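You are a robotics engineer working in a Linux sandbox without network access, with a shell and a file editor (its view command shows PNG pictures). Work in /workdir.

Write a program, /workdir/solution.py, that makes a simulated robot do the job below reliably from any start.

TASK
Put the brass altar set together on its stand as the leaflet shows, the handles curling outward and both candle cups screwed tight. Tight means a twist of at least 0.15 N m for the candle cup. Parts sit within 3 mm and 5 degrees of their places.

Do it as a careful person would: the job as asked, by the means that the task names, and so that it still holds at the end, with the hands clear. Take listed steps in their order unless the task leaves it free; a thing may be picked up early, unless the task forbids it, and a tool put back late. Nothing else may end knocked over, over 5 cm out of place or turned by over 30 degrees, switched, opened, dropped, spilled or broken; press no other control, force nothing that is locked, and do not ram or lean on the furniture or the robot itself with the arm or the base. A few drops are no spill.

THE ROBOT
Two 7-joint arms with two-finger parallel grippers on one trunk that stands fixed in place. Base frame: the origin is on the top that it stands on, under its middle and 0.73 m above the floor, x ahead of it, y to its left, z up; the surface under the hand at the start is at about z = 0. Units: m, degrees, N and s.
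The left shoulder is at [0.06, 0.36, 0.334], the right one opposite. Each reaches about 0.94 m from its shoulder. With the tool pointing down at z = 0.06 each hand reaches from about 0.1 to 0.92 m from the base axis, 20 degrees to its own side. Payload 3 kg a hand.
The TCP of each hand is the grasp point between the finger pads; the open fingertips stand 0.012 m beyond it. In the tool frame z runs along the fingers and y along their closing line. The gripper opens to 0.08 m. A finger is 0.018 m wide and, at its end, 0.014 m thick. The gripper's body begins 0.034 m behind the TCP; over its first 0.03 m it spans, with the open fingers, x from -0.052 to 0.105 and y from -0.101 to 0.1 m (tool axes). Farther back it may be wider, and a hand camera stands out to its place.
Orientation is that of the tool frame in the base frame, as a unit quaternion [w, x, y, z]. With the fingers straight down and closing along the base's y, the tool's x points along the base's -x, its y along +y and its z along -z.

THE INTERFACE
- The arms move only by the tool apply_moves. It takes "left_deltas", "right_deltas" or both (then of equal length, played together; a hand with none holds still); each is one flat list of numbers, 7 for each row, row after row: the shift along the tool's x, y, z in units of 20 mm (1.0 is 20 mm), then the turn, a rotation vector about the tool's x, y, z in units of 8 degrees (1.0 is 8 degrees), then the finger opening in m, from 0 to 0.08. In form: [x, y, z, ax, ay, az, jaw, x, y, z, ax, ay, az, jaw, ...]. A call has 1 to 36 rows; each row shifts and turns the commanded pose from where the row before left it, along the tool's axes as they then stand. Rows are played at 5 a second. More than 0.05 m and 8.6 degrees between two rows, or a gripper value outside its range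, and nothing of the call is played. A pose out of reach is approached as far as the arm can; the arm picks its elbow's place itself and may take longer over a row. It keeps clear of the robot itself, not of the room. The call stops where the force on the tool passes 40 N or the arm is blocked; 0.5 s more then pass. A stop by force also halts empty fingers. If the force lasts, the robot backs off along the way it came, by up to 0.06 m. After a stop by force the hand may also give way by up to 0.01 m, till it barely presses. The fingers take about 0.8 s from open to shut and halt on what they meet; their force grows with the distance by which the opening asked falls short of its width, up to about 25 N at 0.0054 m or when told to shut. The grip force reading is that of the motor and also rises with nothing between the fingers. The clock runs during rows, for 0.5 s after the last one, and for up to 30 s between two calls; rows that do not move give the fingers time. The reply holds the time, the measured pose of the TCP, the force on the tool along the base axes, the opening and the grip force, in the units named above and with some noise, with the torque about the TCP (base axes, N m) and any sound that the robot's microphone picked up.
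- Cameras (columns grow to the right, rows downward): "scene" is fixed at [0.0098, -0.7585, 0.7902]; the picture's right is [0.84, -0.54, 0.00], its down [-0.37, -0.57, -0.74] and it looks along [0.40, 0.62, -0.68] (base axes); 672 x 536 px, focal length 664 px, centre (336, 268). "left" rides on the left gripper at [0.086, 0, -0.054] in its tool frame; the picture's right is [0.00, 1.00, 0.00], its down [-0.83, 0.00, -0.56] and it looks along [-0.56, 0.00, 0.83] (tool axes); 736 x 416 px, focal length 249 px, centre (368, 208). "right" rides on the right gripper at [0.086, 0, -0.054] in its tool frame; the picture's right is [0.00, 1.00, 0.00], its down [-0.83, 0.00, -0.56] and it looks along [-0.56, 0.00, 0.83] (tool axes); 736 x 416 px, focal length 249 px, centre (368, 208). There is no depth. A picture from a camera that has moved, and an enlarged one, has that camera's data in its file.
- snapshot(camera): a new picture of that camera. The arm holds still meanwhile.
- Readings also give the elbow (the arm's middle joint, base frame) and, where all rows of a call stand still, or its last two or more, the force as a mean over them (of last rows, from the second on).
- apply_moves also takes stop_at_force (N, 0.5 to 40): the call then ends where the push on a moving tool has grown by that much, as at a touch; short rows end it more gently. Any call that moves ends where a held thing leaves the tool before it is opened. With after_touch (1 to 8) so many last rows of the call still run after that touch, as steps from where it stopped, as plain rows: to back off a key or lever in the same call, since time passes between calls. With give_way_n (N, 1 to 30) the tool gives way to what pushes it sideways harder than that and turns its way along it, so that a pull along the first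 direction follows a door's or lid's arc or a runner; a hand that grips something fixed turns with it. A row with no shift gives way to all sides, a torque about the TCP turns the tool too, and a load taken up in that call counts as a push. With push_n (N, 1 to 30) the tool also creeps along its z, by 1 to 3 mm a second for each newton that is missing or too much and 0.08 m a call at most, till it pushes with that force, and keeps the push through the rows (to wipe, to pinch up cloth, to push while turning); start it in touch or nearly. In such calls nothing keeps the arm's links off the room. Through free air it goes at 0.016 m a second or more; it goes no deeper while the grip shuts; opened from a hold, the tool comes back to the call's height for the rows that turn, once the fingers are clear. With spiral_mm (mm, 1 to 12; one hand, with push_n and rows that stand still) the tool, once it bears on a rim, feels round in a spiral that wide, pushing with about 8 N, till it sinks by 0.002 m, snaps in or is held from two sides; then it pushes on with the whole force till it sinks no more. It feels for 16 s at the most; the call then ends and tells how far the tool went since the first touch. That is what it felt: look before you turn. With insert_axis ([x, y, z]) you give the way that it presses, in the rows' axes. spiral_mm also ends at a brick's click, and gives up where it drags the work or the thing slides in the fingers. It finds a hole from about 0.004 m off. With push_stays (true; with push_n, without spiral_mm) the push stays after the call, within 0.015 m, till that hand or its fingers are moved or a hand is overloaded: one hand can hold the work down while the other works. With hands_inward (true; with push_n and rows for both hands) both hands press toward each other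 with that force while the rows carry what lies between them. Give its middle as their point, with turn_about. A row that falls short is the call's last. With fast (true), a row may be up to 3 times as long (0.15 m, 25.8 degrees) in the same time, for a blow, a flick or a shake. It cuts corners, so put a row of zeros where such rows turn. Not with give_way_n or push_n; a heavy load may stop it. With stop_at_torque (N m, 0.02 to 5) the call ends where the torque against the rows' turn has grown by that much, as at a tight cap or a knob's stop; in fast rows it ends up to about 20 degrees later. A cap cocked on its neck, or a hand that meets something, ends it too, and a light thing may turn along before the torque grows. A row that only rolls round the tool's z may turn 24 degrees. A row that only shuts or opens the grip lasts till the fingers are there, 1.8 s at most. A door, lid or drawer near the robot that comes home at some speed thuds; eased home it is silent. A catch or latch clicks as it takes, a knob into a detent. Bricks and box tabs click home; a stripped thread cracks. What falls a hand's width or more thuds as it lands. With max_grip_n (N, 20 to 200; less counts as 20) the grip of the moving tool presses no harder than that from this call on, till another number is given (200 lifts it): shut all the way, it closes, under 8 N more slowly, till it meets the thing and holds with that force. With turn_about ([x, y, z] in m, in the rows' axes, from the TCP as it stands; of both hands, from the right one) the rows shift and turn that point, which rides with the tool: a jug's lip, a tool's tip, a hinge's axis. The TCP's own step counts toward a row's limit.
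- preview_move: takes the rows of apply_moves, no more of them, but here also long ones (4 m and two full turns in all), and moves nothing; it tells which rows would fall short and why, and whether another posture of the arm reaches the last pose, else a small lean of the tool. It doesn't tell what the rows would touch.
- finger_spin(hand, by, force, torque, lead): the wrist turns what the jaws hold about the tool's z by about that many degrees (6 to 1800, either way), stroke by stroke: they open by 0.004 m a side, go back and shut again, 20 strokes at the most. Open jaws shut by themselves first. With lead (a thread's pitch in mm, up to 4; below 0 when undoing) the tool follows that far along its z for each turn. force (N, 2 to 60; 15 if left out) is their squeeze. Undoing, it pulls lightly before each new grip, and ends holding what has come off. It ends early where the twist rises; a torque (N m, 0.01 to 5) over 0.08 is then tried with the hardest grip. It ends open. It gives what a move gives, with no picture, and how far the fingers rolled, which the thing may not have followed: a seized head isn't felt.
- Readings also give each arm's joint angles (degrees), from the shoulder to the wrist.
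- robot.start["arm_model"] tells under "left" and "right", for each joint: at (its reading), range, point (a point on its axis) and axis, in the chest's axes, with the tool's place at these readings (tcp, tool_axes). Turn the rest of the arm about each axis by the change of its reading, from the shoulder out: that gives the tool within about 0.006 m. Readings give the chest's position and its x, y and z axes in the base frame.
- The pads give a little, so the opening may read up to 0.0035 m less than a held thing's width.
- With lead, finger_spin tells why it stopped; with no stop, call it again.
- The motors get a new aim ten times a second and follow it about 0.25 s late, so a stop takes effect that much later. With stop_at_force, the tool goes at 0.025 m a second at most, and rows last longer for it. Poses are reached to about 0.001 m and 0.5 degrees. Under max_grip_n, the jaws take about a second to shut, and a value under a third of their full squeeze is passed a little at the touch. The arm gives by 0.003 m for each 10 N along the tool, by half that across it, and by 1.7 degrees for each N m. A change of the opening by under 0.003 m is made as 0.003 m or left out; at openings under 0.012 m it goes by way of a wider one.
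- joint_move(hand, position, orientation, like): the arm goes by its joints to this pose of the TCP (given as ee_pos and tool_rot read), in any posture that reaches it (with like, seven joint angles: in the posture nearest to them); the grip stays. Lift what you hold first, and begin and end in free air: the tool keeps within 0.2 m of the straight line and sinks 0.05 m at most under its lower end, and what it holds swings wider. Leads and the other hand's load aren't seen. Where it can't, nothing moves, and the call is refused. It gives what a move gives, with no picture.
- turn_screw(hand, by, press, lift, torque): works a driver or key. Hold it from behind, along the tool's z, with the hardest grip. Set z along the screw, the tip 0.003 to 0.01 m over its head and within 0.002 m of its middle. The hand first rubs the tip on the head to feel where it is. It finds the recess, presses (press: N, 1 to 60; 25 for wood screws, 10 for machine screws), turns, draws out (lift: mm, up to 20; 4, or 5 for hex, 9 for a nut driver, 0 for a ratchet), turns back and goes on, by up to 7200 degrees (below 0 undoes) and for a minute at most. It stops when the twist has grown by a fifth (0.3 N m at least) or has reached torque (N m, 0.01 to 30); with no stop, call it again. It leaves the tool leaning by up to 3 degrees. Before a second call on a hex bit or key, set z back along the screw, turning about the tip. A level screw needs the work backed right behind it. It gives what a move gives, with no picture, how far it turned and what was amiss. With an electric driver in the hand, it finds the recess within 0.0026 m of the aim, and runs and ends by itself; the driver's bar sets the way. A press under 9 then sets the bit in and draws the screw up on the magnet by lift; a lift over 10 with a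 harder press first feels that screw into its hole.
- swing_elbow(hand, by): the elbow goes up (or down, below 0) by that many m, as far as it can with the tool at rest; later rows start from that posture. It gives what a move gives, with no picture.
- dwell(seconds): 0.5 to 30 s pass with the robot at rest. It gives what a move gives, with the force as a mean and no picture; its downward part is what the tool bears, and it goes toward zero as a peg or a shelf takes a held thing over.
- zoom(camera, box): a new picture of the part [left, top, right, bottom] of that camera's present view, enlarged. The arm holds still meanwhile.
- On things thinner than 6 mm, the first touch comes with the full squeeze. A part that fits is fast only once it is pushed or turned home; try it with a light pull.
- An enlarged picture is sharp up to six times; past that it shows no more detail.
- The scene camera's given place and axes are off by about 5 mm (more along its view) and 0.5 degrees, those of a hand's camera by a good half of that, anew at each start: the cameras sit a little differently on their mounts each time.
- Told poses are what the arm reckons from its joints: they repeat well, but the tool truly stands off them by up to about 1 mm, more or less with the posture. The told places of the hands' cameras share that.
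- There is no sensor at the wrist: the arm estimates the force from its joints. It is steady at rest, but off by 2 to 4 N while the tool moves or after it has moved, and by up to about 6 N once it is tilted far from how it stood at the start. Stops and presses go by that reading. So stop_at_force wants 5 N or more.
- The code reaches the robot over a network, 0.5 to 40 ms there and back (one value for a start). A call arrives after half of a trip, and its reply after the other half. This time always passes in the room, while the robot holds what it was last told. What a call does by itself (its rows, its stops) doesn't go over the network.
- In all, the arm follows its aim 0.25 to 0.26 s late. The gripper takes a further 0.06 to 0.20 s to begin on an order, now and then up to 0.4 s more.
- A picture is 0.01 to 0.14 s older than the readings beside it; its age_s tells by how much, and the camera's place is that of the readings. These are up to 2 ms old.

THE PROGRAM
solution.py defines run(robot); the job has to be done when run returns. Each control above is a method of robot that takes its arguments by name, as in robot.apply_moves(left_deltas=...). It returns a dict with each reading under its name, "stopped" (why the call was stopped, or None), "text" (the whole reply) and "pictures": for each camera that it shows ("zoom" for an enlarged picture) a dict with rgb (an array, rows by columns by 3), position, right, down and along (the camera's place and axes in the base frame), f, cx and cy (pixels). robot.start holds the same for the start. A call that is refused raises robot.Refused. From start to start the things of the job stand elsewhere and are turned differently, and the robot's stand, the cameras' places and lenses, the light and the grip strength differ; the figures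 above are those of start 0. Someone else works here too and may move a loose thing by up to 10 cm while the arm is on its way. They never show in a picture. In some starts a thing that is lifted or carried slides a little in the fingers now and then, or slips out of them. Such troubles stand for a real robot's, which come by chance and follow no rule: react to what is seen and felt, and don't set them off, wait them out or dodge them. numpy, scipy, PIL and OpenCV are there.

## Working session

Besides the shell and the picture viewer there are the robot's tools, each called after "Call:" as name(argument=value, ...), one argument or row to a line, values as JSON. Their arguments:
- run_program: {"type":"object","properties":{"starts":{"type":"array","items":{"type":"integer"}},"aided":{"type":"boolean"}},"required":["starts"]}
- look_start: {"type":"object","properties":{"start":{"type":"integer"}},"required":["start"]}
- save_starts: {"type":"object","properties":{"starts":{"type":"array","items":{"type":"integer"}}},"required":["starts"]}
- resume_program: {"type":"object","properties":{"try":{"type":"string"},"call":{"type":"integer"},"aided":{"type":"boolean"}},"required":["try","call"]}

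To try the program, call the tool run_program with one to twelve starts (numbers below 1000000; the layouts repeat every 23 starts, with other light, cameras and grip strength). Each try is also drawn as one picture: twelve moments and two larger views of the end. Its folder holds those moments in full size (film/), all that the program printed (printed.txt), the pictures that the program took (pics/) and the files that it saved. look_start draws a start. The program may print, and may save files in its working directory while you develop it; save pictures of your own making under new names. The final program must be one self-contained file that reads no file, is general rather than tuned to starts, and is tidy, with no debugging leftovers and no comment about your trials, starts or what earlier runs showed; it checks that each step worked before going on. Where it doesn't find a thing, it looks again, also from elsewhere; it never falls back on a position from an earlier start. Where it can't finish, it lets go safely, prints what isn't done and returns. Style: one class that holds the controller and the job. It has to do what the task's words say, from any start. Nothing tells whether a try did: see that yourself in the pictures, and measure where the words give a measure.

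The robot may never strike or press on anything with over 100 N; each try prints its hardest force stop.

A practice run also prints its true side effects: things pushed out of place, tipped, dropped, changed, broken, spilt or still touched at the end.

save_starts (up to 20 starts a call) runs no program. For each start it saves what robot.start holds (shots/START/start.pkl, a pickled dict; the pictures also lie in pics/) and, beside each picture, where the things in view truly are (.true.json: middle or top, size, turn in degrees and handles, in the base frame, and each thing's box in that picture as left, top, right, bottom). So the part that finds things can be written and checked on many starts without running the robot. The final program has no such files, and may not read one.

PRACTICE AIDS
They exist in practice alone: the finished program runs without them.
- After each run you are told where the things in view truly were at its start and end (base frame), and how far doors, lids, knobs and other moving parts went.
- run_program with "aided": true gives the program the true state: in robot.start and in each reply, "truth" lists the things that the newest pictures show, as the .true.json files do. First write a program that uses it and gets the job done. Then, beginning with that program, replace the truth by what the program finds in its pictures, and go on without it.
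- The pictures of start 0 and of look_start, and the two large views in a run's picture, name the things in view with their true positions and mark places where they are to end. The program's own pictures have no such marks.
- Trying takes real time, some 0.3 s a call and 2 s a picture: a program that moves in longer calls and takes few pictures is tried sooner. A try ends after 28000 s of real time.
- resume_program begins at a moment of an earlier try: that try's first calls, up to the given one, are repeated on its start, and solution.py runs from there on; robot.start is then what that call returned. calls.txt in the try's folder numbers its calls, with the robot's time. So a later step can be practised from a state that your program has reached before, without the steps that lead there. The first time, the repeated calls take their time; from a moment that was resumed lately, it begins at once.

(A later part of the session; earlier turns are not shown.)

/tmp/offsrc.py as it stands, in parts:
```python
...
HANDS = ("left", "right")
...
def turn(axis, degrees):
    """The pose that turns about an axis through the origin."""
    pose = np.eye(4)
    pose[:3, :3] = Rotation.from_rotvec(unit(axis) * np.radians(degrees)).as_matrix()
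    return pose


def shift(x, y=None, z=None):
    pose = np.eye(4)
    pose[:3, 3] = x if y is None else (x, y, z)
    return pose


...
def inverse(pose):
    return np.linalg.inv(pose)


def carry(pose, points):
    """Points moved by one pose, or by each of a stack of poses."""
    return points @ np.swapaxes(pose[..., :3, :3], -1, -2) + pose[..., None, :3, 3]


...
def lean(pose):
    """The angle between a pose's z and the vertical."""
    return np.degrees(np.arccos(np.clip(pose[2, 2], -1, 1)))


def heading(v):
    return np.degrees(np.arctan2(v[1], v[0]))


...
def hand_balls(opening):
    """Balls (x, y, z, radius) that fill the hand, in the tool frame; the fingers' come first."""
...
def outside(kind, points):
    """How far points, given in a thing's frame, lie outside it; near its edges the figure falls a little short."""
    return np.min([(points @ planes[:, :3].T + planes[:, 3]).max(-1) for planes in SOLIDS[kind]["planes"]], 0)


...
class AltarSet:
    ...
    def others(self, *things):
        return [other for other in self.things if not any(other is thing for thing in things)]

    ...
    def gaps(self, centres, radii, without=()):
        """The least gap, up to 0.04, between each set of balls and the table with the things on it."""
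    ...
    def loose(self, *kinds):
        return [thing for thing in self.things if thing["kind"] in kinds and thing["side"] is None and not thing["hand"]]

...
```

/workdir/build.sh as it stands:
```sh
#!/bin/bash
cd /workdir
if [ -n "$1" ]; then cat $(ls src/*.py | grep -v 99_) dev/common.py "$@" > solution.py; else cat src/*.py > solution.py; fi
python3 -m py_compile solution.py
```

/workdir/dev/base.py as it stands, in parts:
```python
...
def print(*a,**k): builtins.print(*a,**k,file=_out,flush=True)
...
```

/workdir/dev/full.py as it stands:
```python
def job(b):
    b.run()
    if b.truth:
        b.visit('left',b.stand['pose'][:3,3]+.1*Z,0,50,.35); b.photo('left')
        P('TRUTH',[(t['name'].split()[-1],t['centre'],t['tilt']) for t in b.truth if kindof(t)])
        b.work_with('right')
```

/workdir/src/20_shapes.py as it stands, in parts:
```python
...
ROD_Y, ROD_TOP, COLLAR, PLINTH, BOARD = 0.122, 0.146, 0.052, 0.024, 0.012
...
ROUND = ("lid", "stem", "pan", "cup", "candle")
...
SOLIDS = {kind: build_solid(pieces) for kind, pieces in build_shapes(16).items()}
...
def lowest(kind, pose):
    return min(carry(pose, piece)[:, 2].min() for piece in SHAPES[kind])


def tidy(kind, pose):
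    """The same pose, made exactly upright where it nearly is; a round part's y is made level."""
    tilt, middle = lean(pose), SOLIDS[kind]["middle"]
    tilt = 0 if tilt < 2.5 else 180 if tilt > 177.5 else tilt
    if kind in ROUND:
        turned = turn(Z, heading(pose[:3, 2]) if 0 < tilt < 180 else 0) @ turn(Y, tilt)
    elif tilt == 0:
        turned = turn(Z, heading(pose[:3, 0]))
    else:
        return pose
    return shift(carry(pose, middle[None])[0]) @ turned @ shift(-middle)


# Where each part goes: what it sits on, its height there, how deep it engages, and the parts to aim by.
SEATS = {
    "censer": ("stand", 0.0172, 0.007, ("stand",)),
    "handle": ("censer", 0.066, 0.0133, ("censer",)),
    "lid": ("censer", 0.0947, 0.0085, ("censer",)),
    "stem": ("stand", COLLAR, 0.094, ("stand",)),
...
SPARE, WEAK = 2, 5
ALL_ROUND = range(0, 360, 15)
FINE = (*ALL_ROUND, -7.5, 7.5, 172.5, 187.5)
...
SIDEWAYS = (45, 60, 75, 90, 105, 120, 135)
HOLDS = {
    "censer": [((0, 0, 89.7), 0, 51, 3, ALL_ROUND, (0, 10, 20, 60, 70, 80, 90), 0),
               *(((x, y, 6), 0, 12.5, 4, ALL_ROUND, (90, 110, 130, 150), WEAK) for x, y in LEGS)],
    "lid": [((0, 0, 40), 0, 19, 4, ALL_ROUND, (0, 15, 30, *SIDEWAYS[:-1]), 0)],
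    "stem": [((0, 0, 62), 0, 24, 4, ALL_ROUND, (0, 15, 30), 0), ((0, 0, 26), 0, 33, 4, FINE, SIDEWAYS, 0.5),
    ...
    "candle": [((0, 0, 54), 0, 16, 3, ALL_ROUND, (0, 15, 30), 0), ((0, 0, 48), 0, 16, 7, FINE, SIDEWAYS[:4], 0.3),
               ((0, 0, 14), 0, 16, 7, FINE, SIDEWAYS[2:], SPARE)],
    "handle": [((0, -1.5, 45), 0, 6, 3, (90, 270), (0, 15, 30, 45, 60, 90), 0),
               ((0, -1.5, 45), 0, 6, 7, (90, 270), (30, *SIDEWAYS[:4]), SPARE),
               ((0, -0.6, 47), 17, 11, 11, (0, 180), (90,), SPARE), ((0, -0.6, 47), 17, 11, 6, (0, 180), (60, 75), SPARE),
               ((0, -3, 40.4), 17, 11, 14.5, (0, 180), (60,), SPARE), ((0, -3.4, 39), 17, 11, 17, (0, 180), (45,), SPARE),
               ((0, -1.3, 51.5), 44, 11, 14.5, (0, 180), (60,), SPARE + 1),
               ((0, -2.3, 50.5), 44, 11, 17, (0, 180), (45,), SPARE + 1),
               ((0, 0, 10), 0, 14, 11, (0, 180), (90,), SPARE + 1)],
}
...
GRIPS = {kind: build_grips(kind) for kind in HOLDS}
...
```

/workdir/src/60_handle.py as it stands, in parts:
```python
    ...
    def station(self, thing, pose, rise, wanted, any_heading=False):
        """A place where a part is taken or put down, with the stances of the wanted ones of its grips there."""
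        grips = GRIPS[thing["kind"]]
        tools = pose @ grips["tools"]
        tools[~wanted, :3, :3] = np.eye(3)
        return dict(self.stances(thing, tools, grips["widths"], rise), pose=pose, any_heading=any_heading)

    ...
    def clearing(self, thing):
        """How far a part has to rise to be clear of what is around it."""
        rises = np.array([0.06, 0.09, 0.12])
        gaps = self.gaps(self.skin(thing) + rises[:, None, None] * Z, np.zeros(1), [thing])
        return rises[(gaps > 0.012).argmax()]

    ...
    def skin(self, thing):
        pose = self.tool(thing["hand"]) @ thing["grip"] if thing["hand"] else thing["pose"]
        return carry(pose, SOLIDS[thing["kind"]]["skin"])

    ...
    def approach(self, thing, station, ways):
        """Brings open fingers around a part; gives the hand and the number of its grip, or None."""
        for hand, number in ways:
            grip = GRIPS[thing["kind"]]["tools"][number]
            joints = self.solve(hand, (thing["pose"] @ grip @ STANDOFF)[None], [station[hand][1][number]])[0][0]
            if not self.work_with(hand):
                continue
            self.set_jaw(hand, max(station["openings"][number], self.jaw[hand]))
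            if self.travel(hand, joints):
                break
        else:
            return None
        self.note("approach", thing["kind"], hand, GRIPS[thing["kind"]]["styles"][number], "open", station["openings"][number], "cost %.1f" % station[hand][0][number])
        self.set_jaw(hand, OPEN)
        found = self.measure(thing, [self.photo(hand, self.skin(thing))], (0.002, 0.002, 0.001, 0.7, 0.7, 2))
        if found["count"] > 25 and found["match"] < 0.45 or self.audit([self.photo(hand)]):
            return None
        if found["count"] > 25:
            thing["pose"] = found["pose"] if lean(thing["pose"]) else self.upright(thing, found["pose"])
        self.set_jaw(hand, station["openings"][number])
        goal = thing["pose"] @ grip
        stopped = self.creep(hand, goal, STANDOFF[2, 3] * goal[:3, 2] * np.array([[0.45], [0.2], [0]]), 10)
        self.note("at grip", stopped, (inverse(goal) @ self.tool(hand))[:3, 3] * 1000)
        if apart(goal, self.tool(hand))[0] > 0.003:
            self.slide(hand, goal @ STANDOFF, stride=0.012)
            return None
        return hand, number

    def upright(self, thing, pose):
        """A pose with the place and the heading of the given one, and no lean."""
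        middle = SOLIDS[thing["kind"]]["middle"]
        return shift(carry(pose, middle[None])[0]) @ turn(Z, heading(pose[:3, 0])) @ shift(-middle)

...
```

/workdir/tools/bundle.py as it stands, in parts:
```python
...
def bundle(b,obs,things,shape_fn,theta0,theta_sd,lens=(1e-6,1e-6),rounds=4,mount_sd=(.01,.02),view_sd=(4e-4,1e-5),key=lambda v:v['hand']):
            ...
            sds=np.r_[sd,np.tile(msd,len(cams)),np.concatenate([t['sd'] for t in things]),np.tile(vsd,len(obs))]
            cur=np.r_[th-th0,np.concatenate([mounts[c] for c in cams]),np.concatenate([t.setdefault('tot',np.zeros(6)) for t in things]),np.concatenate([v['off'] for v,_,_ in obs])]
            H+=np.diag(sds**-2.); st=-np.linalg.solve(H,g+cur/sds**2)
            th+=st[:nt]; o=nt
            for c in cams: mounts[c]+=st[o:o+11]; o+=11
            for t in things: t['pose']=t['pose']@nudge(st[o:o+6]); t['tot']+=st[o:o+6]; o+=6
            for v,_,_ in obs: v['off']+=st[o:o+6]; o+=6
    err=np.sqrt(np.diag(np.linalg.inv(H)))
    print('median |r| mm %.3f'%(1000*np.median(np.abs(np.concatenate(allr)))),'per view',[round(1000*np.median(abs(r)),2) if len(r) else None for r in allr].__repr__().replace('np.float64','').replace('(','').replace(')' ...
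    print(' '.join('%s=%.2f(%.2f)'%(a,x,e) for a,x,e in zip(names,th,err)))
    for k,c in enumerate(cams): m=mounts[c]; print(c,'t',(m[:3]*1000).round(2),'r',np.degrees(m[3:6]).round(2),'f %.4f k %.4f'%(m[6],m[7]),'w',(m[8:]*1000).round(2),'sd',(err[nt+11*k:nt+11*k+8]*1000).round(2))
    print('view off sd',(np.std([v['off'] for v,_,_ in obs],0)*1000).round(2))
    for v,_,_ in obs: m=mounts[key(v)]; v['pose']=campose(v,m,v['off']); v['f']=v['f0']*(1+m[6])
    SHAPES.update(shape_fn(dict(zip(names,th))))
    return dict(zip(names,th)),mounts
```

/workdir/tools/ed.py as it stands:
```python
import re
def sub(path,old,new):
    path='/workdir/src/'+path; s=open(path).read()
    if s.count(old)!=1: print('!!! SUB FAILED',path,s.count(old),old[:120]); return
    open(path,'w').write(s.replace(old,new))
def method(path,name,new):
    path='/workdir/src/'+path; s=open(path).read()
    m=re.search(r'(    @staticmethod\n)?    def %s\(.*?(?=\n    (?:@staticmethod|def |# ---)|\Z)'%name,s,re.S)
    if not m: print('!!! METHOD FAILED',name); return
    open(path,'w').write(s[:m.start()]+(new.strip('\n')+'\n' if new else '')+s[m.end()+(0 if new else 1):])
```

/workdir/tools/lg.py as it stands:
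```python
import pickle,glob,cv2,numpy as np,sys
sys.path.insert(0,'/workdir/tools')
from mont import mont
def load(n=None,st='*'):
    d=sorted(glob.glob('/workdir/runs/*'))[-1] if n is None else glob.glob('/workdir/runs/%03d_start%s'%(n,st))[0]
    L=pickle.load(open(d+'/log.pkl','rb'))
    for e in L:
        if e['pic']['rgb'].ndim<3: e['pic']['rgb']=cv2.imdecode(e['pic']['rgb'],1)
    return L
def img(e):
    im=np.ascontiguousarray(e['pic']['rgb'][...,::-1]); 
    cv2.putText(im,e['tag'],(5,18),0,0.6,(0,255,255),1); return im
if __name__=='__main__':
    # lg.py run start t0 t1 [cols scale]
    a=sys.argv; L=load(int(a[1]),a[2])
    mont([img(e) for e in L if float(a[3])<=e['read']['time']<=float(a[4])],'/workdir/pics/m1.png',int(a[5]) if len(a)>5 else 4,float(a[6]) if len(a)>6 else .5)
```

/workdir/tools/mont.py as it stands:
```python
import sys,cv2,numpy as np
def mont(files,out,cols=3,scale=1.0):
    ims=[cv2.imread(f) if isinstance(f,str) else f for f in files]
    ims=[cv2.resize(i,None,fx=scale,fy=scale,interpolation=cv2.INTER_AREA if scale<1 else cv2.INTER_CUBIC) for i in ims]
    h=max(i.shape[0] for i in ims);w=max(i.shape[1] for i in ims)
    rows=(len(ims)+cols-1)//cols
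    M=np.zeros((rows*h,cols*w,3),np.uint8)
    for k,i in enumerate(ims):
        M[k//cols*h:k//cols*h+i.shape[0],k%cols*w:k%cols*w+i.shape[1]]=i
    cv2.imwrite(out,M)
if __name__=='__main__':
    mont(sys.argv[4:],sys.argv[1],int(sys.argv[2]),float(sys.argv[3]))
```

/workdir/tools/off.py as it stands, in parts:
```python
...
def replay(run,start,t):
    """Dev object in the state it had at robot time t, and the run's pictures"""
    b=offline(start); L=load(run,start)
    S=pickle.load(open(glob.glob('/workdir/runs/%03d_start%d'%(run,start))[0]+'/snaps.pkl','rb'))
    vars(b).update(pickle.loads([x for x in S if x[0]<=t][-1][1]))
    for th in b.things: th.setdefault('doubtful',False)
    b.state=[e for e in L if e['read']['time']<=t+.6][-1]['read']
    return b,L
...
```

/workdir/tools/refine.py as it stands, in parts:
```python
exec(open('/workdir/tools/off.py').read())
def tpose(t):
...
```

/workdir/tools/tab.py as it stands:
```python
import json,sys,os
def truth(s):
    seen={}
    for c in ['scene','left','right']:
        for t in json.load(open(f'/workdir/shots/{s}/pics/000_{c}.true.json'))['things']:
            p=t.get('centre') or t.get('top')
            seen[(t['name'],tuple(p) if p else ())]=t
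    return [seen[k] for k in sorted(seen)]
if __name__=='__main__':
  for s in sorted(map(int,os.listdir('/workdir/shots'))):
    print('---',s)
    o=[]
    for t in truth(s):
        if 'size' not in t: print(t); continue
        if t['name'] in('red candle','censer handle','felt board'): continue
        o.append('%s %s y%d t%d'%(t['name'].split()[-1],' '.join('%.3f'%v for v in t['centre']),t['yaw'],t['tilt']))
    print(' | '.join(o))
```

```bash
cd /workdir && cut -c1-200 runs/026_start11/out.txt
```

```text
[489 1] restored 488.2
[506 15] inspect handle [0.491 0.313 0.015] 3 handle 0.90 0.95 [0.492 0.349 0.015] lean 90.3 handle90 1212/0.90/1.00 handle90 1212/0.90/1.00 handle90 1212/0.90/1.00
[506 17] plan handle 5 1 inf inf
[506 20] plan handle 5 25 inf inf
[506 23] plan handle 5 49 inf 15.9
[526 33] approach handle left 7910 open 0.032 cost 1.1
[527 34] measure handle 0.86 187 [ 0.416 -0.454  0.17 ] 0.1
[532 39] at grip None [-0.351 -0.236 -0.191]
[535 42] lifted left [0.494 0.338 0.086] F [-0.3, 0.3, -0.4] w 0.0146 q [  3  11   0 149  -1  20 -77] 
[535 43] in hand handle 0.99 74 foot [-0.358 -0.302 -0.551] [0.032 0.275 0.189] w 0.0146
[535 43] carry 1.9
[545 52] in hand handle 0.97 79 foot [-0.126 -0.029  0.061] [-0.015  0.041  0.076] w 0.0146
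[548 56] set down [ 0.237 -1.037  0.343] left [ 0.321 -0.263  0.026] F [0.9, 0.2, 1.0] w 0.0143 q [ 54  49  15  94 -19  39  34] stopped in row 2 (left hand): the force on the tool changed by as much a
[568 73] inspect handle [ 0.334 -0.286  0.015] 3 handle 0.78 0.96 [ 0.315 -0.256  0.015] lean 90.8 handle91 1111/0.78/1.00 handle91 1111/0.78/1.00
[568 75] plan handle 5 1 inf inf
[568 78] plan handle 5 25 inf inf
[568 81] plan handle 5 49 inf 16.5
[583 89] approach handle left 7910 open 0.032 cost 1.7
[585 90] measure handle 0.88 187 [-0.568 -0.825  0.205] 0.7
[591 94] at grip None [-0.117 -0.031  0.204]
[594 98] lifted left [ 0.321 -0.264  0.086] F [0.3, 1.7, 0.1] w 0.0143 q [ 53  42  17  96 -18  46  32] 
[594 98] in hand handle 0.96 72 foot [-0.138 -0.209 -0.121] [0.02  0.007 0.059] w 0.0143
[594 99] carry 1.4
[594 100] in hand handle 0.99 73 foot [-0.032 -0.026 -0.021] [0.02  0.001 0.041] w 0.0143
[598 104] set down [0.626 0.588 0.049] left [ 0.322 -0.262  0.026] F [1.0, 2.1, 0.8] w 0.0146 q [ 53  49  15  95 -19  38  33] stopped in row 2 (left hand): the force on the tool changed by as much as 
[619 121] inspect handle [ 0.334 -0.284  0.015] 3 handle 0.82 0.96 [ 0.315 -0.254  0.016] lean 90.7 handle91 1065/0.82/1.00 handle91 1065/0.82/1.00
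[619 123] plan handle 5 1 7.3 7.3
[619 126] plan handle 5 25 7.3 7.3
[634 135] approach handle right 4955 open 0.020999999999999998 cost 2.2
[635 136] measure handle 0.00 241 [0. 0. 0.] 0.0
[645 145] inspect handle [ 0.334 -0.284  0.016] 3 handle 0.18 0.40 [ 0.354 -0.28   0.022] lean 95.8 handle96 -218/0.18/1.00 handle91 -1264/0.00/1.00
[657 157] inspect handle [ 0.367 -0.247  0.023] 6 handle 0.67 0.92 [ 0.344 -0.183  0.015] lean 90.3 handle90 2181/0.67/1.00 handle91 -2690/0.00/1.00
[657 160] plan handle 5 1 inf inf
[657 162] plan handle 5 25 inf inf
[657 165] plan handle 5 49 inf 15.1
[672 172] approach handle right 4060 open 0.020999999999999998 cost 2.3
[673 172] measure handle 0.88 210 [-0.271  0.003 -0.112] 0.6
[679 177] at grip None [ 0.251  0.592 -0.364]
[682 181] lifted right [ 0.378 -0.215  0.088] F [0.5, -2.4, -1.3] w 0.0104 q [  12    4    4  157   55   37 -153] 
[682 182] in hand handle 0.69 64 foot [ 0.123 -0.28   0.922] [ 0.09   1.046 -1.203] w 0.0104
[682 182] carry 1.2
[684 184] in hand handle 0.82 93 foot [-0.202 -0.235 -0.001] [-0.035  0.008 -0.021] w 0.0104
[687 188] set down [-0.369 -0.038  0.041] right [ 0.347 -0.278  0.028] F [0.7, -2.4, -0.1] w 0.0104 q [   9   17    2  153   21   40 -171] stopped in row 2 (right hand): the force on the tool changed 
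[704 202] inspect handle [ 0.333 -0.285  0.015] 3 handle 0.86 0.95 [ 0.298 -0.279  0.016] lean 90.4 handle90 1143/0.86/1.00 handle90 1143/0.85/1.00
[704 204] plan handle 5 1 6.1 6.1
[704 207] plan handle 5 25 6.1 6.1
[714 212] approach handle right 4955 open 0.028999999999999998 cost 1.1
[715 213] measure handle 0.90 241 [ 0.019 -0.248 -0.016] 0.2
[721 216] at grip None [-0.096  0.089  0.03 ]
[724 220] lifted right [ 0.348 -0.28   0.087] F [1.1, -2.1, -3.1] w 0.0107 q [  5  13   2 145  17  65  11] 
[724 220] in hand handle 0.87 155 foot [-0.057 -0.528  0.094] [ 0.052  0.005 -0.035] w 0.0107
[724 221] carry 3.0
[734 231] in hand handle 0.91 107 foot [-0.078 -0.229 -0.078] [ 0.055  0.    -0.048] w 0.0107
[734 231] measure censer 0.76 222 [-0.126 -0.054 -0.292] 0.0
[738 235] pressed [ 0.4 -0.1 14.5] miss [ 0.3 -0.   0.2] right [0.324 0.049 0.16 ] F [-3.4, -1.6, -0.2] w 0.0107 q [  64    5   -3  146 -103   32 -197] stopped in row 3 (right hand): the force on the 
[740 238] pressed [-0.4  0.3  1.3] miss [ 0.3 -0.   0.2] right [0.323 0.049 0.146] F [-4.4, -1.3, 0.6] w 0.0107 q [  64    7   -2  145 -105   32 -194] stopped in row 9 (right hand): the force on the t
[743 243] measure handle 0.91 181 [-0.12   0.199  0.504] 0.2
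[743 243] seat handle -1 [-0.128  0.112  0.486] lean 0.1
[743 243] RESULT True
[755 253] inspect handle [0.448 0.177 0.049] 3 handle 0.97 0.91 [0.449 0.17  0.014] lean 1.3 handle1 341/0.97/0.50 handle1 341/0.97/0.50 handle1 341/0.97/0.50
[755 253] plan handle 2 1 0.2 0.2
[763 258] approach handle right 0 open 0.024 cost 0.2
[764 259] measure handle 1.00 91 [ 0.452  0.105 -0.025] 0.2
[770 263] at grip None [-0.381  0.276  0.593]
[773 268] lifted right [0.451 0.168 0.121] F [0.2, -0.9, -0.4] w 0.006 q [ 51  34   3 103  -2  44 -37] 
[773 268] in hand handle 0.80 249 foot [-0.135 -0.069 -0.005] [-0.153 -0.001  0.012] w 0.006
[778 275] reach 4
[815 309] spot [0.497 0.055 0.015] handle 0.65 0.80 5 handle88 1559/0.65/1.00 handle87 1530/0.65/1.00 handle87 1080/0.30/1.00
[831 323] inspect handle [0.492 0.055 0.016] 3 handle 0.84 0.96 [0.495 0.089 0.015] lean 90.7 handle91 1210/0.84/1.00 handle91 1209/0.84/1.00 handle91 1209/0.84/1.00
[831 324] RESULT False
TRUTH [('handle', [0.493, 0.054, 0.015], 90), ('handle', [0.335, 0.043, 0.13], 0)]
```

```bash
cd /workdir && cat > /tmp/e1.py <<'E'
exec(open('tools/ed.py').read())
sub('20_shapes.py','''               ((0, -0.6, 47), 17, 11, 11, (0, 180), (90,), SPARE), ((0, -0.6, 47), 17, 11, 6, (0, 180), (60, 75), SPARE),
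''','''               ((0, -0.6, 47), 17, 11, 6, (0, 180), (60, 75), SPARE),
''')
sub('20_shapes.py','''               ((0, 0, 10), 0, 14, 11, (0, 180), (90,), SPARE + 1)],''','''               *(((0, y, z), slant, width, depth, (0, 180), tilts, SPARE + 1) for y, z, slant, width in HANDLE_WAISTS
                 for depth, tilts in ((11, (90,)), (13, (70, 110)), (15.5, (55, 125))))],''')
sub('20_shapes.py','''HOLDS = {
''','''HANDLE_WAISTS = ((0, 10, 0, 14), (-1.8, 35, -5, 12), (-0.6, 48, 17, 11), (5, 58, 44, 11), (13, 63, 74, 11),
                 (19.5, 63.6, 105, 10))
HOLDS = {
''')
method('20_shapes.py','xx','') if 0 else None
s=open('src/20_shapes.py').read()
a=s.index('def tidy('); b=s.index('# Where each part goes')
s=s[:a]+'''def tidy(kind, pose):
    """The same pose, made exactly upright or flat where it nearly is; a round part's y is made level."""
    tilt, middle = lean(pose), SOLIDS[kind]["middle"]
    tilt = 0 if tilt < 2.5 else 180 if tilt > 177.5 else tilt
    flat = kind == "handle" and abs(pose[2, 0]) > 0.998
    if kind in ROUND or flat:
        turned = turn(Z, heading(pose[:3, 2]) if 0 < tilt < 180 else 0) @ turn(Y, 90 if flat else tilt)
        turned = turned @ turn(Z, 180 * (flat and pose[2, 0] > 0))
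    elif tilt == 0:
        turned = turn(Z, heading(pose[:3, 0]))
    else:
        return pose
    pose = shift(carry(pose, middle[None])[0]) @ turned @ shift(-middle)
    gap = min((level - lowest(kind, pose) for level in (0, BOARD, BOARD + PLINTH)), key=abs)
    return shift(0, 0, gap * (flat and abs(gap) < 0.002)) @ pose


'''+s[b:]
open('src/20_shapes.py','w').write(s)
sub('60_handle.py','''found["pose"] if lean(thing["pose"]) else self.upright(thing, found["pose"])''','''tidy(thing["kind"], found["pose"])''') if 0 else None
E
python3 /tmp/e1.py; cat > /tmp/cov.py <<'E'
exec(open('/workdir/tools/off.py').read())
rng=np.random.default_rng(1)
def cover(kind,t,tilts,N=40,spread=.045):
    b,L=replay(24,11,t); ths=b.loose(kind); res=[]
    for th in ths:
        p0=th['pose'].copy(); c=b.middle(th); n=0
        while n<N//len(ths):
            R=turn(Z,rng.uniform(0,360))@turn(Y,rng.choice(tilts))@shift(-SOLIDS[kind]['middle'])
            p=np.r_[c[:2]+rng.normal(0,spread,2),BOARD]
            th['pose']=shift(p-lowest(kind,R)*Z)@R
            if b.gaps(b.skin(th)[None]+.003*Z,np.zeros(1),[th])[0]<.0015: continue
            n+=1
            st=b.station(th,th['pose'],b.clearing(th),GRIPS[kind]['ranks']<WEAK)
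            c_=min(st[h][0].min() for h in HANDS); res.append(c_)
            if not np.isfinite(c_): print('  none',kind,(p-b.board[:3,3]).round(3)[:2],'hd %.0f'%heading(th['pose'][:3,2]),'x',th['pose'][2,0].round())
        th['pose']=p0
    print(kind,np.isfinite(res).mean())
cover('handle',280,(90,-90),60)
cover('candle',1105,(90,),40)
E
python3 /tmp/cov.py
```

```text
  none handle [ 0.106 -0.102] hd 151 x 1.0
  none handle [ 0.072 -0.15 ] hd -57 x 1.0
  none handle [ 0.07  -0.091] hd -82 x 1.0
  none handle [0.097 0.126] hd 175 x 1.0
  none handle [0.18  0.094] hd 98 x 1.0
  none handle [0.157 0.124] hd 40 x -1.0
  none handle [0.179 0.069] hd -101 x -1.0
  none handle [0.07 0.07] hd 54 x -1.0
handle 0.8666666666666667
  none candle [ 0.109 -0.119] hd 133 x -1.0
  none candle [ 0.148 -0.137] hd -87 x -1.0
  none candle [ 0.154 -0.12 ] hd 75 x -1.0
  none candle [ 0.152 -0.117] hd 81 x -1.0
  none candle [0.155 0.09 ] hd -95 x -1.0
  none candle [0.173 0.245] hd 100 x -1.0
  none candle [0.101 0.123] hd 156 x -1.0
  none candle [0.152 0.142] hd -142 x -1.0
  none candle [0.151 0.174] hd 137 x -1.0
  none candle [0.105 0.116] hd 161 x -1.0
  none candle [0.033 0.186] hd 169 x -1.0
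  none candle [0.147 0.098] hd 70 x -1.0
  none candle [0.074 0.159] hd 65 x -1.0
  none candle [0.139 0.163] hd -77 x -1.0
candle 0.65
```

```bash
cd /workdir && cat > /tmp/a.py <<'E'
exec(open('/workdir/tools/off.py').read())
b,L=replay(24,11,1105); g=GRIPS['candle']
print([(t['kind'],(t['pose'][:2,3]-b.board[:2,3]).round(3).tolist()) for t in b.things if t['kind'] in('ring','block','candle')])
for p,hd in (((.109,-.119),133),((.154,-.12),75),((.155,.09),-95),((.101,.123),156),((.074,.159),65)):
    th=min(b.loose('candle'),key=lambda t:abs(t['holder']['pose'][1,3]-b.board[1,3]-p[1]))
    p0=th['pose']; R=turn(Z,hd)@turn(Y,90)@shift(-SOLIDS['candle']['middle'])
    th['pose']=shift(b.board[:3,3]+(*p,0)-lowest('candle',R)*Z)@R
    T=th['pose']@g['tools']; balls=hand_balls(.026); balls[28:,3]+=.003
    gp=b.gaps(carry(T,balls[:,:3]),balls[:,3],[th]); o=np.argsort(-gp)[:3]
    print(p,hd)
    for i in o:
        C=carry(T[i],balls[:,:3]); r=[]
        for t in b.others(th):
            d=outside(t['kind'],carry(inverse(t['pose']),C))-balls[:,3]; r.append((round(d.min()*1000,1),t['kind'],balls[d.argmin()].round(3).tolist()))
        print('  ',g['styles'][i],'lean %.0f'%(180-lean(T[i])),sorted(r)[:1])
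    th['pose']=p0
E
python3 /tmp/a.py | sed 's/np.float64//g'
```

```text
[('candle', [0.113, -0.159]), ('ring', [0.113, -0.159]), ('candle', [0.112, 0.16]), ('ring', [0.112, 0.16]), ('block', [0.106, 0.075]), ('block', [0.111, -0.075])]
(0.109, -0.119) 133
   1090 lean 15 [((-5.4), 'block', [0.006, 0.024, 0.008, 0.004])]
   910 lean 15 [((-5.4), 'block', [-0.006, -0.024, 0.008, 0.004])]
   2075 lean 21 [((-5.9), 'ring', [-0.006, -0.017, 0.008, 0.004])]
(0.154, -0.12) 75
   1895 lean 17 [((-2.4), 'leaflet', [-0.013, -0.094, -0.042, 0.01])]
   2105 lean 17 [((-2.4), 'leaflet', [0.013, 0.094, -0.042, 0.01])]
   1880 lean 31 [((-3.3), 'leaflet', [0.013, -0.094, -0.042, 0.01])]
(0.155, 0.09) -95
   910 lean 15 [((-3.5), 'board', [-0.006, -0.024, 0.008, 0.004])]
   1090 lean 15 [((-3.5), 'board', [0.006, 0.024, 0.008, 0.004])]
   1910 lean 15 [((-3.5), 'board', [-0.006, -0.024, 0.008, 0.004])]
(0.101, 0.123) 156
   1925 lean 17 [((-3.8), 'block', [0.006, 0.024, 0.008, 0.004])]
   2075 lean 17 [((-3.8), 'block', [-0.006, -0.024, 0.008, 0.004])]
   2105 lean 17 [((-4.1), 'block', [-0.006, -0.024, 0.008, 0.004])]
(0.074, 0.159) 65
   1090 lean 15 [((-5.9), 'ring', [0.006, 0.024, 0.008, 0.004])]
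   910 lean 15 [((-5.9), 'ring', [-0.006, -0.024, 0.008, 0.004])]
   1075 lean 17 [((-6.4), 'ring', [0.006, 0.024, -0.002, 0.004])]
```

```bash
cd /workdir && cat > /tmp/e1.py <<'E'
exec(open('tools/ed.py').read())
sub('20_shapes.py','''               ((0, 0, 14), 0, 16, 7, FINE, SIDEWAYS[2:], SPARE)],''','''               *(((0, 0, z), 0, 16, 8, FINE, SIDEWAYS[1:6], SPARE) for z in (9, 22, 35, 58, 68))],''')
E
python3 /tmp/e1.py; sed -i "s/^cover('handle'.*//" /tmp/cov.py; cat >> /tmp/cov.py <<'E'
cover('stem',440,(90,),30,.06)
cover('cup',645,(90,),30,.06)
cover('lid',380,(115,),20,.06)
cover('pan',540,(0,),30,.05)
E
python3 /tmp/cov.py; ./build.sh dev/full.py
```

```text
  none candle [ 0.171 -0.114] hd 101 x -1.0
  none candle [ 0.063 -0.176] hd 42 x -1.0
  none candle [ 0.153 -0.145] hd -65 x -1.0
  none candle [0.098 0.118] hd -145 x -1.0
  none candle [0.146 0.146] hd 52 x -1.0
  none candle [0.147 0.166] hd -88 x -1.0
  none candle [0.065 0.119] hd 98 x -1.0
candle 0.825
  none stem [-0.138  0.173] hd 58 x -1.0
stem 0.9666666666666667
  none cup [ 0.169 -0.2  ] hd 103 x -1.0
cup 0.9666666666666667
  none lid [-0.129 -0.327] hd 157 x -1.0
  none lid [-0.076 -0.158] hd -54 x -1.0
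  none lid [-0.078 -0.284] hd -133 x -1.0
  none lid [ 0.067 -0.214] hd -164 x -1.0
  none lid [-0.095 -0.182] hd -19 x -1.0
  none lid [-0.01  -0.286] hd 82 x -1.0
lid 0.7
pan 1.0
```

```bash
cd /workdir && cat > /tmp/e1.py <<'E'
exec(open('tools/ed.py').read())
sub('20_shapes.py','''(0, 15, 30, *SIDEWAYS[:-1]), 0)],''','''(0, 15, 30, *SIDEWAYS[:-1]), 0),
            ((0, 0, 11), 0, 56, 4, ALL_ROUND, SIDEWAYS, SPARE)],''')
E
python3 /tmp/e1.py; ./build.sh dev/full.py
```

```text
(no output)
```

Call:
run_program(
  starts=[0,1,3,5,8,12,19,7],
  aided=true,
)

```text
start 0: the program ran to its end; ended at 1252 s after 798 calls; force stops 0; side effects: none; picture: runs/027_start0/film.png
truly, at the start (base frame, m): brass censer middle [0.631, 0.329, 0.042], turned 97.0 degrees; censer handle middle [0.45, 0.077, 0.049], turned 90.0 degrees; censer handle middle [0.45, -0.086, 0.049], turned -90.0 degrees; censer lid middle [0.284, -0.397, 0.04], turned 67.0 degrees; candlestick stem middle [0.295, 0.49, 0.015], turned 175.0 degrees; drip pan middle [0.255, 0.259, 0.021], turned 28.0 degrees; red candle middle [0.45, 0.155, 0.05], turned -90.0 degrees; candlestick stem middle [0.464, -0.512, 0.015], turned 0.0 degrees; drip pan middle [0.423, -0.371, 0.021], turned -177.0 degrees; red candle middle [0.45, -0.165, 0.05], turned -90.0 degrees; candle cup middle [0.399, 0.235, 0.026], turned 43.0 degrees; candle cup middle [0.503, -0.286, 0.026], turned 39.0 degrees; altar set leaflet middle [0.64, -0.005, 0.133], turned -90.0 degrees; rosewood stand middle [0.335, -0.005, 0.085], turned -90.0 degrees; felt board middle [0.375, -0.005, 0.014], turned -90.0 degrees
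truly, at the end (base frame, m): brass censer middle [0.333, -0.003, 0.081], turned -90.0 degrees; censer handle middle [0.333, 0.049, 0.13], turned 90.0 degrees; censer handle middle [0.333, -0.056, 0.13], turned -90.0 degrees; censer lid middle [0.332, -0.004, 0.152], turned 127.0 degrees; candlestick stem middle [0.334, 0.119, 0.097], turned -82.0 degrees; drip pan middle [0.334, 0.118, 0.139], turned -32.0 degrees; red candle middle [0.334, 0.117, 0.201], turned -105.0 degrees; candlestick stem middle [0.335, -0.126, 0.097], turned -120.0 degrees; drip pan middle [0.335, -0.126, 0.139], turned -176.0 degrees; red candle middle [0.334, -0.127, 0.201], turned -90.0 degrees; candle cup middle [0.334, 0.118, 0.164], turned 42.0 degrees; candle cup middle [0.334, -0.126, 0.164], turned -40.0 degrees; lime middle [0.23, 0.68, 0.111], turned -80.0 degrees; kumquat middle [0.31, 0.68, 0.105], turned -93.0 degrees; sponge middle [0.25, 0.77, 0.106]
truly, parts that move: herb spinner crank turns from 0 (shut) to 360 (open) degrees: -0 at the start, -0 to -0 on the way, -0 at the end
The altar set is assembled.

start 1: the program ran to its end; ended at 1107 s after 695 calls; force stops 0; side effects: none; picture: runs/027_start1/film.png
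truly, at the start (base frame, m): brass censer middle [0.618, 0.36, 0.042], turned -113.0 degrees; censer handle middle [0.45, 0.176, 0.049], turned 90.0 degrees; censer handle middle [0.45, 0.013, 0.049], turned -90.0 degrees; censer lid middle [0.31, -0.148, 0.04], turned -54.0 degrees; candlestick stem middle [0.343, 0.299, 0.045], turned 64.0 degrees; drip pan middle [0.291, 0.387, 0.021], turned -136.0 degrees; red candle middle [0.45, 0.255, 0.05], turned -90.0 degrees; candlestick stem middle [0.41, -0.393, 0.015], turned -1.0 degrees; drip pan middle [0.383, -0.24, 0.021], turned -104.0 degrees; red candle middle [0.45, -0.065, 0.05], turned -90.0 degrees; candle cup middle [0.419, 0.4, 0.026], turned 4.0 degrees; candle cup middle [0.438, -0.364, 0.014], turned -152.0 degrees; altar set leaflet middle [0.643, 0.083, 0.133], turned -90.0 degrees; felt board middle [0.375, 0.095, 0.014], turned -90.0 degrees; rosewood stand middle [0.335, 0.095, 0.085], turned -90.0 degrees
truly, at the end (base frame, m): brass censer middle [0.335, 0.094, 0.081], turned -90.0 degrees; censer handle middle [0.335, 0.147, 0.13], turned 90.0 degrees; censer handle middle [0.335, 0.042, 0.13], turned -90.0 degrees; censer lid middle [0.335, 0.094, 0.152], turned -41.0 degrees; candlestick stem middle [0.335, 0.216, 0.097], turned 82.0 degrees; drip pan middle [0.335, 0.216, 0.139], turned -106.0 degrees; red candle middle [0.335, 0.217, 0.201], turned -75.0 degrees; candlestick stem middle [0.335, -0.027, 0.097], turned -98.0 degrees; drip pan middle [0.336, -0.028, 0.139], turned -89.0 degrees; red candle middle [0.335, -0.027, 0.201], turned -75.0 degrees; candle cup middle [0.335, 0.217, 0.164], turned 43.0 degrees; candle cup middle [0.335, -0.027, 0.164], turned 100.0 degrees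; herb spinner crank middle [0.503, 0.835, 0.248], turned to -0.0 degrees (shut 0.0, open 360.0); lime middle [0.23, 0.78, 0.111], turned -80.0 degrees; kumquat middle [0.31, 0.78, 0.105], turned -93.0 degrees
truly, parts that move: herb spinner crank turns from 0 (shut) to 360 (open) degrees: -0 at the start, -0 to -0 on the way, -0 at the end
The altar set is assembled.

start 3: the program ran to its end; ended at 1213 s after 806 calls; force stops 0; side effects: none; picture: runs/027_start3/film.png
truly, at the start (base frame, m): brass censer middle [0.374, 0.522, 0.064], turned -158.0 degrees; censer handle middle [0.4, 0.226, 0.049], turned 90.0 degrees; censer handle middle [0.4, 0.063, 0.049], turned -90.0 degrees; censer lid middle [0.219, -0.101, 0.04], turned 70.0 degrees; candlestick stem middle [0.216, 0.373, 0.045], turned -78.0 degrees; drip pan middle [0.242, 0.509, 0.021], turned -84.0 degrees; red candle middle [0.4, 0.305, 0.05], turned -90.0 degrees; candlestick stem middle [0.403, -0.251, 0.045], turned 43.0 degrees; drip pan middle [0.426, -0.13, 0.021], turned -80.0 degrees; red candle middle [0.4, -0.015, 0.05], turned -90.0 degrees; candle cup middle [0.344, 0.4, 0.026], turned -49.0 degrees; candle cup middle [0.454, -0.191, 0.026], turned -24.0 degrees; altar set leaflet middle [0.592, 0.127, 0.133], turned -90.0 degrees; felt board middle [0.325, 0.145, 0.014], turned -90.0 degrees; rosewood stand middle [0.285, 0.145, 0.085], turned -90.0 degrees; herb spinner crank middle [0.453, 0.885, 0.248], turned to -0.0 degrees (shut 0.0, open 360.0)
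truly, at the end (base frame, m): brass censer middle [0.284, 0.145, 0.081], turned -91.0 degrees; censer handle middle [0.284, 0.198, 0.13], turned 90.0 degrees; censer handle middle [0.283, 0.093, 0.13], turned -90.0 degrees; censer lid middle [0.283, 0.146, 0.152], turned 71.0 degrees; candlestick stem middle [0.285, 0.267, 0.097], turned -83.0 degrees; drip pan middle [0.286, 0.267, 0.139], turned -99.0 degrees; red candle middle [0.285, 0.267, 0.201], turned -105.0 degrees; candlestick stem middle [0.284, 0.023, 0.097], turned 112.0 degrees; drip pan middle [0.284, 0.024, 0.139], turned -51.0 degrees; red candle middle [0.284, 0.023, 0.201], turned -75.0 degrees; candle cup middle [0.285, 0.267, 0.164], turned -2.0 degrees; candle cup middle [0.284, 0.023, 0.164], turned -93.0 degrees; herb spinner crank middle [0.453, 0.885, 0.248], turned to -0.0 degrees (shut 0.0, open 360.0); kumquat middle [0.26, 0.83, 0.105], turned -93.0 degrees
truly, parts that move: herb spinner crank turns from 0 (shut) to 360 (open) degrees: -0 at the start, -0 to -0 on the way, -0 at the end
The altar set is assembled.

start 5: the program ran to its end; ended at 1132 s after 724 calls; force stops 0; side effects: none; picture: runs/027_start5/film.png
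truly, at the start (base frame, m): brass censer middle [0.672, 0.336, 0.042], turned 70.0 degrees; censer handle middle [0.45, 0.126, 0.049], turned 90.0 degrees; censer handle middle [0.45, -0.037, 0.049], turned -90.0 degrees; censer lid middle [0.343, -0.175, 0.04], turned -24.0 degrees; candlestick stem middle [0.349, 0.293, 0.045], turned -137.0 degrees; drip pan middle [0.285, 0.423, 0.021], turned -140.0 degrees; red candle middle [0.45, 0.205, 0.05], turned -90.0 degrees; candlestick stem middle [0.483, -0.184, 0.045], turned 122.0 degrees; drip pan middle [0.403, -0.314, 0.021], turned 123.0 degrees; red candle middle [0.45, -0.115, 0.05], turned -90.0 degrees; candle cup middle [0.464, 0.458, 0.026], turned 68.0 degrees; candle cup middle [0.484, -0.346, 0.026], turned -85.0 degrees; altar set leaflet middle [0.64, 0.045, 0.133], turned -90.0 degrees; rosewood stand middle [0.335, 0.045, 0.085], turned -90.0 degrees; felt board middle [0.375, 0.045, 0.014], turned -90.0 degrees
truly, at the end (base frame, m): brass censer middle [0.334, 0.045, 0.081], turned -90.0 degrees; censer handle middle [0.334, 0.097, 0.13], turned 90.0 degrees; censer handle middle [0.335, -0.008, 0.13], turned -90.0 degrees; censer lid middle [0.334, 0.045, 0.152], turned -9.0 degrees; candlestick stem middle [0.336, 0.167, 0.097], turned -105.0 degrees; drip pan middle [0.336, 0.166, 0.139], turned -126.0 degrees; red candle middle [0.335, 0.167, 0.201], turned -105.0 degrees; candlestick stem middle [0.335, -0.078, 0.097], turned 122.0 degrees; drip pan middle [0.335, -0.078, 0.139], turned 153.0 degrees; red candle middle [0.335, -0.077, 0.201], turned -90.0 degrees; candle cup middle [0.335, 0.167, 0.164], turned -44.0 degrees; candle cup middle [0.335, -0.077, 0.164], turned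 9.0 degrees
The altar set is assembled.

start 8: the program ran to its end; ended at 1429 s after 943 calls; force stops 0; side effects: none; picture: runs/027_start8/film.png
truly, at the start (base frame, m): brass censer middle [0.369, 0.686, 0.042], turned 140.0 degrees; censer handle middle [0.4, 0.226, 0.049], turned 90.0 degrees; censer handle middle [0.4, 0.063, 0.049], turned -90.0 degrees; candlestick stem middle [0.188, 0.461, 0.045], turned 78.0 degrees; drip pan middle [0.222, 0.376, 0.021], turned -89.0 degrees; red candle middle [0.4, 0.305, 0.05], turned -90.0 degrees; candlestick stem middle [0.317, -0.157, 0.045], turned -141.0 degrees; drip pan middle [0.455, -0.226, 0.022], turned 54.0 degrees; red candle middle [0.4, -0.015, 0.05], turned -90.0 degrees; candle cup middle [0.415, 0.521, 0.026], turned -85.0 degrees; candle cup middle [0.365, -0.256, 0.026], turned 18.0 degrees; altar set leaflet middle [0.593, 0.115, 0.133], turned -90.0 degrees; herb spinner crank middle [0.453, 0.885, 0.248], turned to -0.0 degrees (shut 0.0, open 360.0); felt board middle [0.325, 0.145, 0.014], turned -90.0 degrees; rosewood stand middle [0.285, 0.145, 0.085], turned -90.0 degrees
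truly, at the end (base frame, m): brass censer middle [0.251, 0.598, 0.042], turned 143.0 degrees; censer handle middle [0.4, 0.226, 0.049], turned 90.0 degrees; censer handle middle [0.4, 0.063, 0.049], turned -90.0 degrees; censer lid middle [0.188, -0.108, 0.04], turned 156.0 degrees; candlestick stem middle [0.188, 0.461, 0.045], turned 78.0 degrees; drip pan middle [0.222, 0.376, 0.021], turned -89.0 degrees; red candle middle [0.4, 0.305, 0.05], turned -90.0 degrees; candlestick stem middle [0.317, -0.157, 0.045], turned -141.0 degrees; drip pan middle [0.455, -0.226, 0.022], turned 54.0 degrees; red candle middle [0.4, -0.015, 0.05], turned -90.0 degrees; candle cup middle [0.418, 0.519, 0.026], turned -27.0 degrees; candle cup middle [0.368, -0.259, 0.026], turned -43.0 degrees
truly, parts that move: herb spinner crank turns from 0 (shut) to 360 (open) degrees: -0 at the start, -0 to -0 on the way, -0 at the end; spinner basket turns from 0 (shut) to 360 (open) degrees: -0 at the start, -0 to -0 on the way, -0 at the end
Not done: censer, left handle, right handle, lid, left stem, right stem, left pan, right pan, left cup, right cup, left candle, right candle

start 12: the program ran to its end; ended at 1097 s after 706 calls; force stops 0; side effects: none; picture: runs/027_start12/film.png
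truly, at the start (base frame, m): brass censer middle [0.618, 0.387, 0.042], turned -112.0 degrees; censer handle middle [0.45, 0.226, 0.049], turned 90.0 degrees; censer handle middle [0.45, 0.063, 0.049], turned -90.0 degrees; censer lid middle [0.246, -0.125, 0.04], turned 119.0 degrees; candlestick stem middle [0.33, 0.365, 0.045], turned -90.0 degrees; drip pan middle [0.271, 0.477, 0.021], turned -40.0 degrees; red candle middle [0.45, 0.305, 0.05], turned -90.0 degrees; candlestick stem middle [0.473, -0.253, 0.045], turned 174.0 degrees; drip pan middle [0.359, -0.159, 0.021], turned -110.0 degrees; red candle middle [0.45, -0.015, 0.05], turned -90.0 degrees; candle cup middle [0.44, 0.537, 0.026], turned 179.0 degrees; candle cup middle [0.38, -0.282, 0.026], turned -8.0 degrees; altar set leaflet middle [0.637, 0.14, 0.133], turned -89.0 degrees; rosewood stand middle [0.335, 0.145, 0.085], turned -90.0 degrees; felt board middle [0.375, 0.145, 0.014], turned -90.0 degrees
truly, at the end (base frame, m): brass censer middle [0.335, 0.145, 0.081], turned -90.0 degrees; censer handle middle [0.334, 0.197, 0.13], turned 90.0 degrees; censer handle middle [0.335, 0.093, 0.13], turned -90.0 degrees; censer lid middle [0.334, 0.145, 0.152], turned 134.0 degrees; candlestick stem middle [0.334, 0.267, 0.097], turned -90.0 degrees; drip pan middle [0.334, 0.267, 0.139], turned -41.0 degrees; red candle middle [0.335, 0.267, 0.201], turned -60.0 degrees; candlestick stem middle [0.335, 0.023, 0.097], turned 174.0 degrees; drip pan middle [0.335, 0.023, 0.139], turned -79.0 degrees; red candle middle [0.335, 0.023, 0.201], turned -90.0 degrees; candle cup middle [0.335, 0.267, 0.164], turned -40.0 degrees; candle cup middle [0.335, 0.023, 0.164], turned -53.0 degrees
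The altar set is assembled.

start 19: the program ran to its end; ended at 1075 s after 684 calls; force stops 0; side effects: none; picture: runs/027_start19/film.png
truly, at the start (base frame, m): brass censer middle [0.615, 0.397, 0.042], turned 75.0 degrees; censer handle middle [0.4, 0.177, 0.049], turned 90.0 degrees; censer handle middle [0.4, 0.013, 0.049], turned -90.0 degrees; censer lid middle [0.207, -0.134, 0.04], turned 145.0 degrees; candlestick stem middle [0.221, 0.407, 0.045], turned -74.0 degrees; drip pan middle [0.213, 0.476, 0.021], turned 5.0 degrees; red candle middle [0.4, 0.255, 0.05], turned -90.0 degrees; candlestick stem middle [0.458, -0.285, 0.045], turned 36.0 degrees; drip pan middle [0.414, -0.214, 0.021], turned 85.0 degrees; red candle middle [0.4, -0.065, 0.05], turned -90.0 degrees; candle cup middle [0.375, 0.562, 0.014], turned 38.0 degrees; candle cup middle [0.394, -0.317, 0.026], turned 76.0 degrees; altar set leaflet middle [0.59, 0.095, 0.133], turned -90.0 degrees; rosewood stand middle [0.285, 0.095, 0.085], turned -90.0 degrees; felt board middle [0.325, 0.095, 0.014], turned -90.0 degrees
truly, at the end (base frame, m): brass censer middle [0.286, 0.094, 0.081], turned -90.0 degrees; censer handle middle [0.286, 0.146, 0.13], turned 90.0 degrees; censer handle middle [0.286, 0.042, 0.13], turned -90.0 degrees; censer lid middle [0.285, 0.095, 0.152], turned 125.0 degrees; candlestick stem middle [0.285, 0.217, 0.097], turned -44.0 degrees; drip pan middle [0.286, 0.217, 0.139], turned 5.0 degrees; red candle middle [0.286, 0.217, 0.201], turned -135.0 degrees; candlestick stem middle [0.286, -0.027, 0.097], turned 7.0 degrees; drip pan middle [0.286, -0.026, 0.139], turned 70.0 degrees; red candle middle [0.286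, -0.027, 0.201], turned -74.0 degrees; candle cup middle [0.285, 0.217, 0.164], turned 159.0 degrees; candle cup middle [0.286, -0.027, 0.164], turned -32.0 degrees
The altar set is assembled.

start 7: the program ran to its end; ended at 488 s after 344 calls; force stops 0; side effects: none; picture: runs/027_start7/film.png
truly, at the start (base frame, m): brass censer middle [0.44, 0.338, 0.064], turned 93.0 degrees; censer handle middle [0.45, 0.177, 0.049], turned 90.0 degrees; censer handle middle [0.45, 0.014, 0.049], turned -90.0 degrees; candlestick stem middle [0.233, 0.382, 0.045], turned -73.0 degrees; drip pan middle [0.326, 0.481, 0.021], turned -13.0 degrees; red candle middle [0.45, 0.255, 0.05], turned -90.0 degrees; candlestick stem middle [0.623, -0.152, 0.015], turned 86.0 degrees; drip pan middle [0.505, -0.294, 0.022], turned 22.0 degrees; red candle middle [0.45, -0.065, 0.05], turned -90.0 degrees; candle cup middle [0.432, 0.478, 0.026], turned 7.0 degrees; candle cup middle [0.432, -0.199, 0.026], turned -11.0 degrees; altar set leaflet middle [0.643, 0.09, 0.133], turned -91.0 degrees; felt board middle [0.375, 0.095, 0.014], turned -90.0 degrees
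truly, at the end (base frame, m): brass censer middle [0.334, 0.094, 0.081], turned -91.0 degrees; censer handle middle [0.335, 0.147, 0.13], turned 89.0 degrees; censer handle middle [0.334, 0.042, 0.13], turned -90.0 degrees; censer lid middle [0.334, 0.095, 0.152], turned -133.0 degrees; candlestick stem middle [0.335, 0.217, 0.097], turned -73.0 degrees; drip pan middle [0.326, 0.481, 0.021], turned -13.0 degrees; red candle middle [0.45, 0.255, 0.05], turned -90.0 degrees; candlestick stem middle [0.623, -0.152, 0.015], turned 86.0 degrees; drip pan middle [0.505, -0.294, 0.022], turned 22.0 degrees; red candle middle [0.45, -0.065, 0.05], turned -90.0 degrees; candle cup middle [0.434, 0.475, 0.026], turned -53.0 degrees; candle cup middle [0.433, -0.203, 0.026], turned -81.0 degrees
Not done: right stem, left pan, right pan, left cup, right cup, left candle, right candle
```

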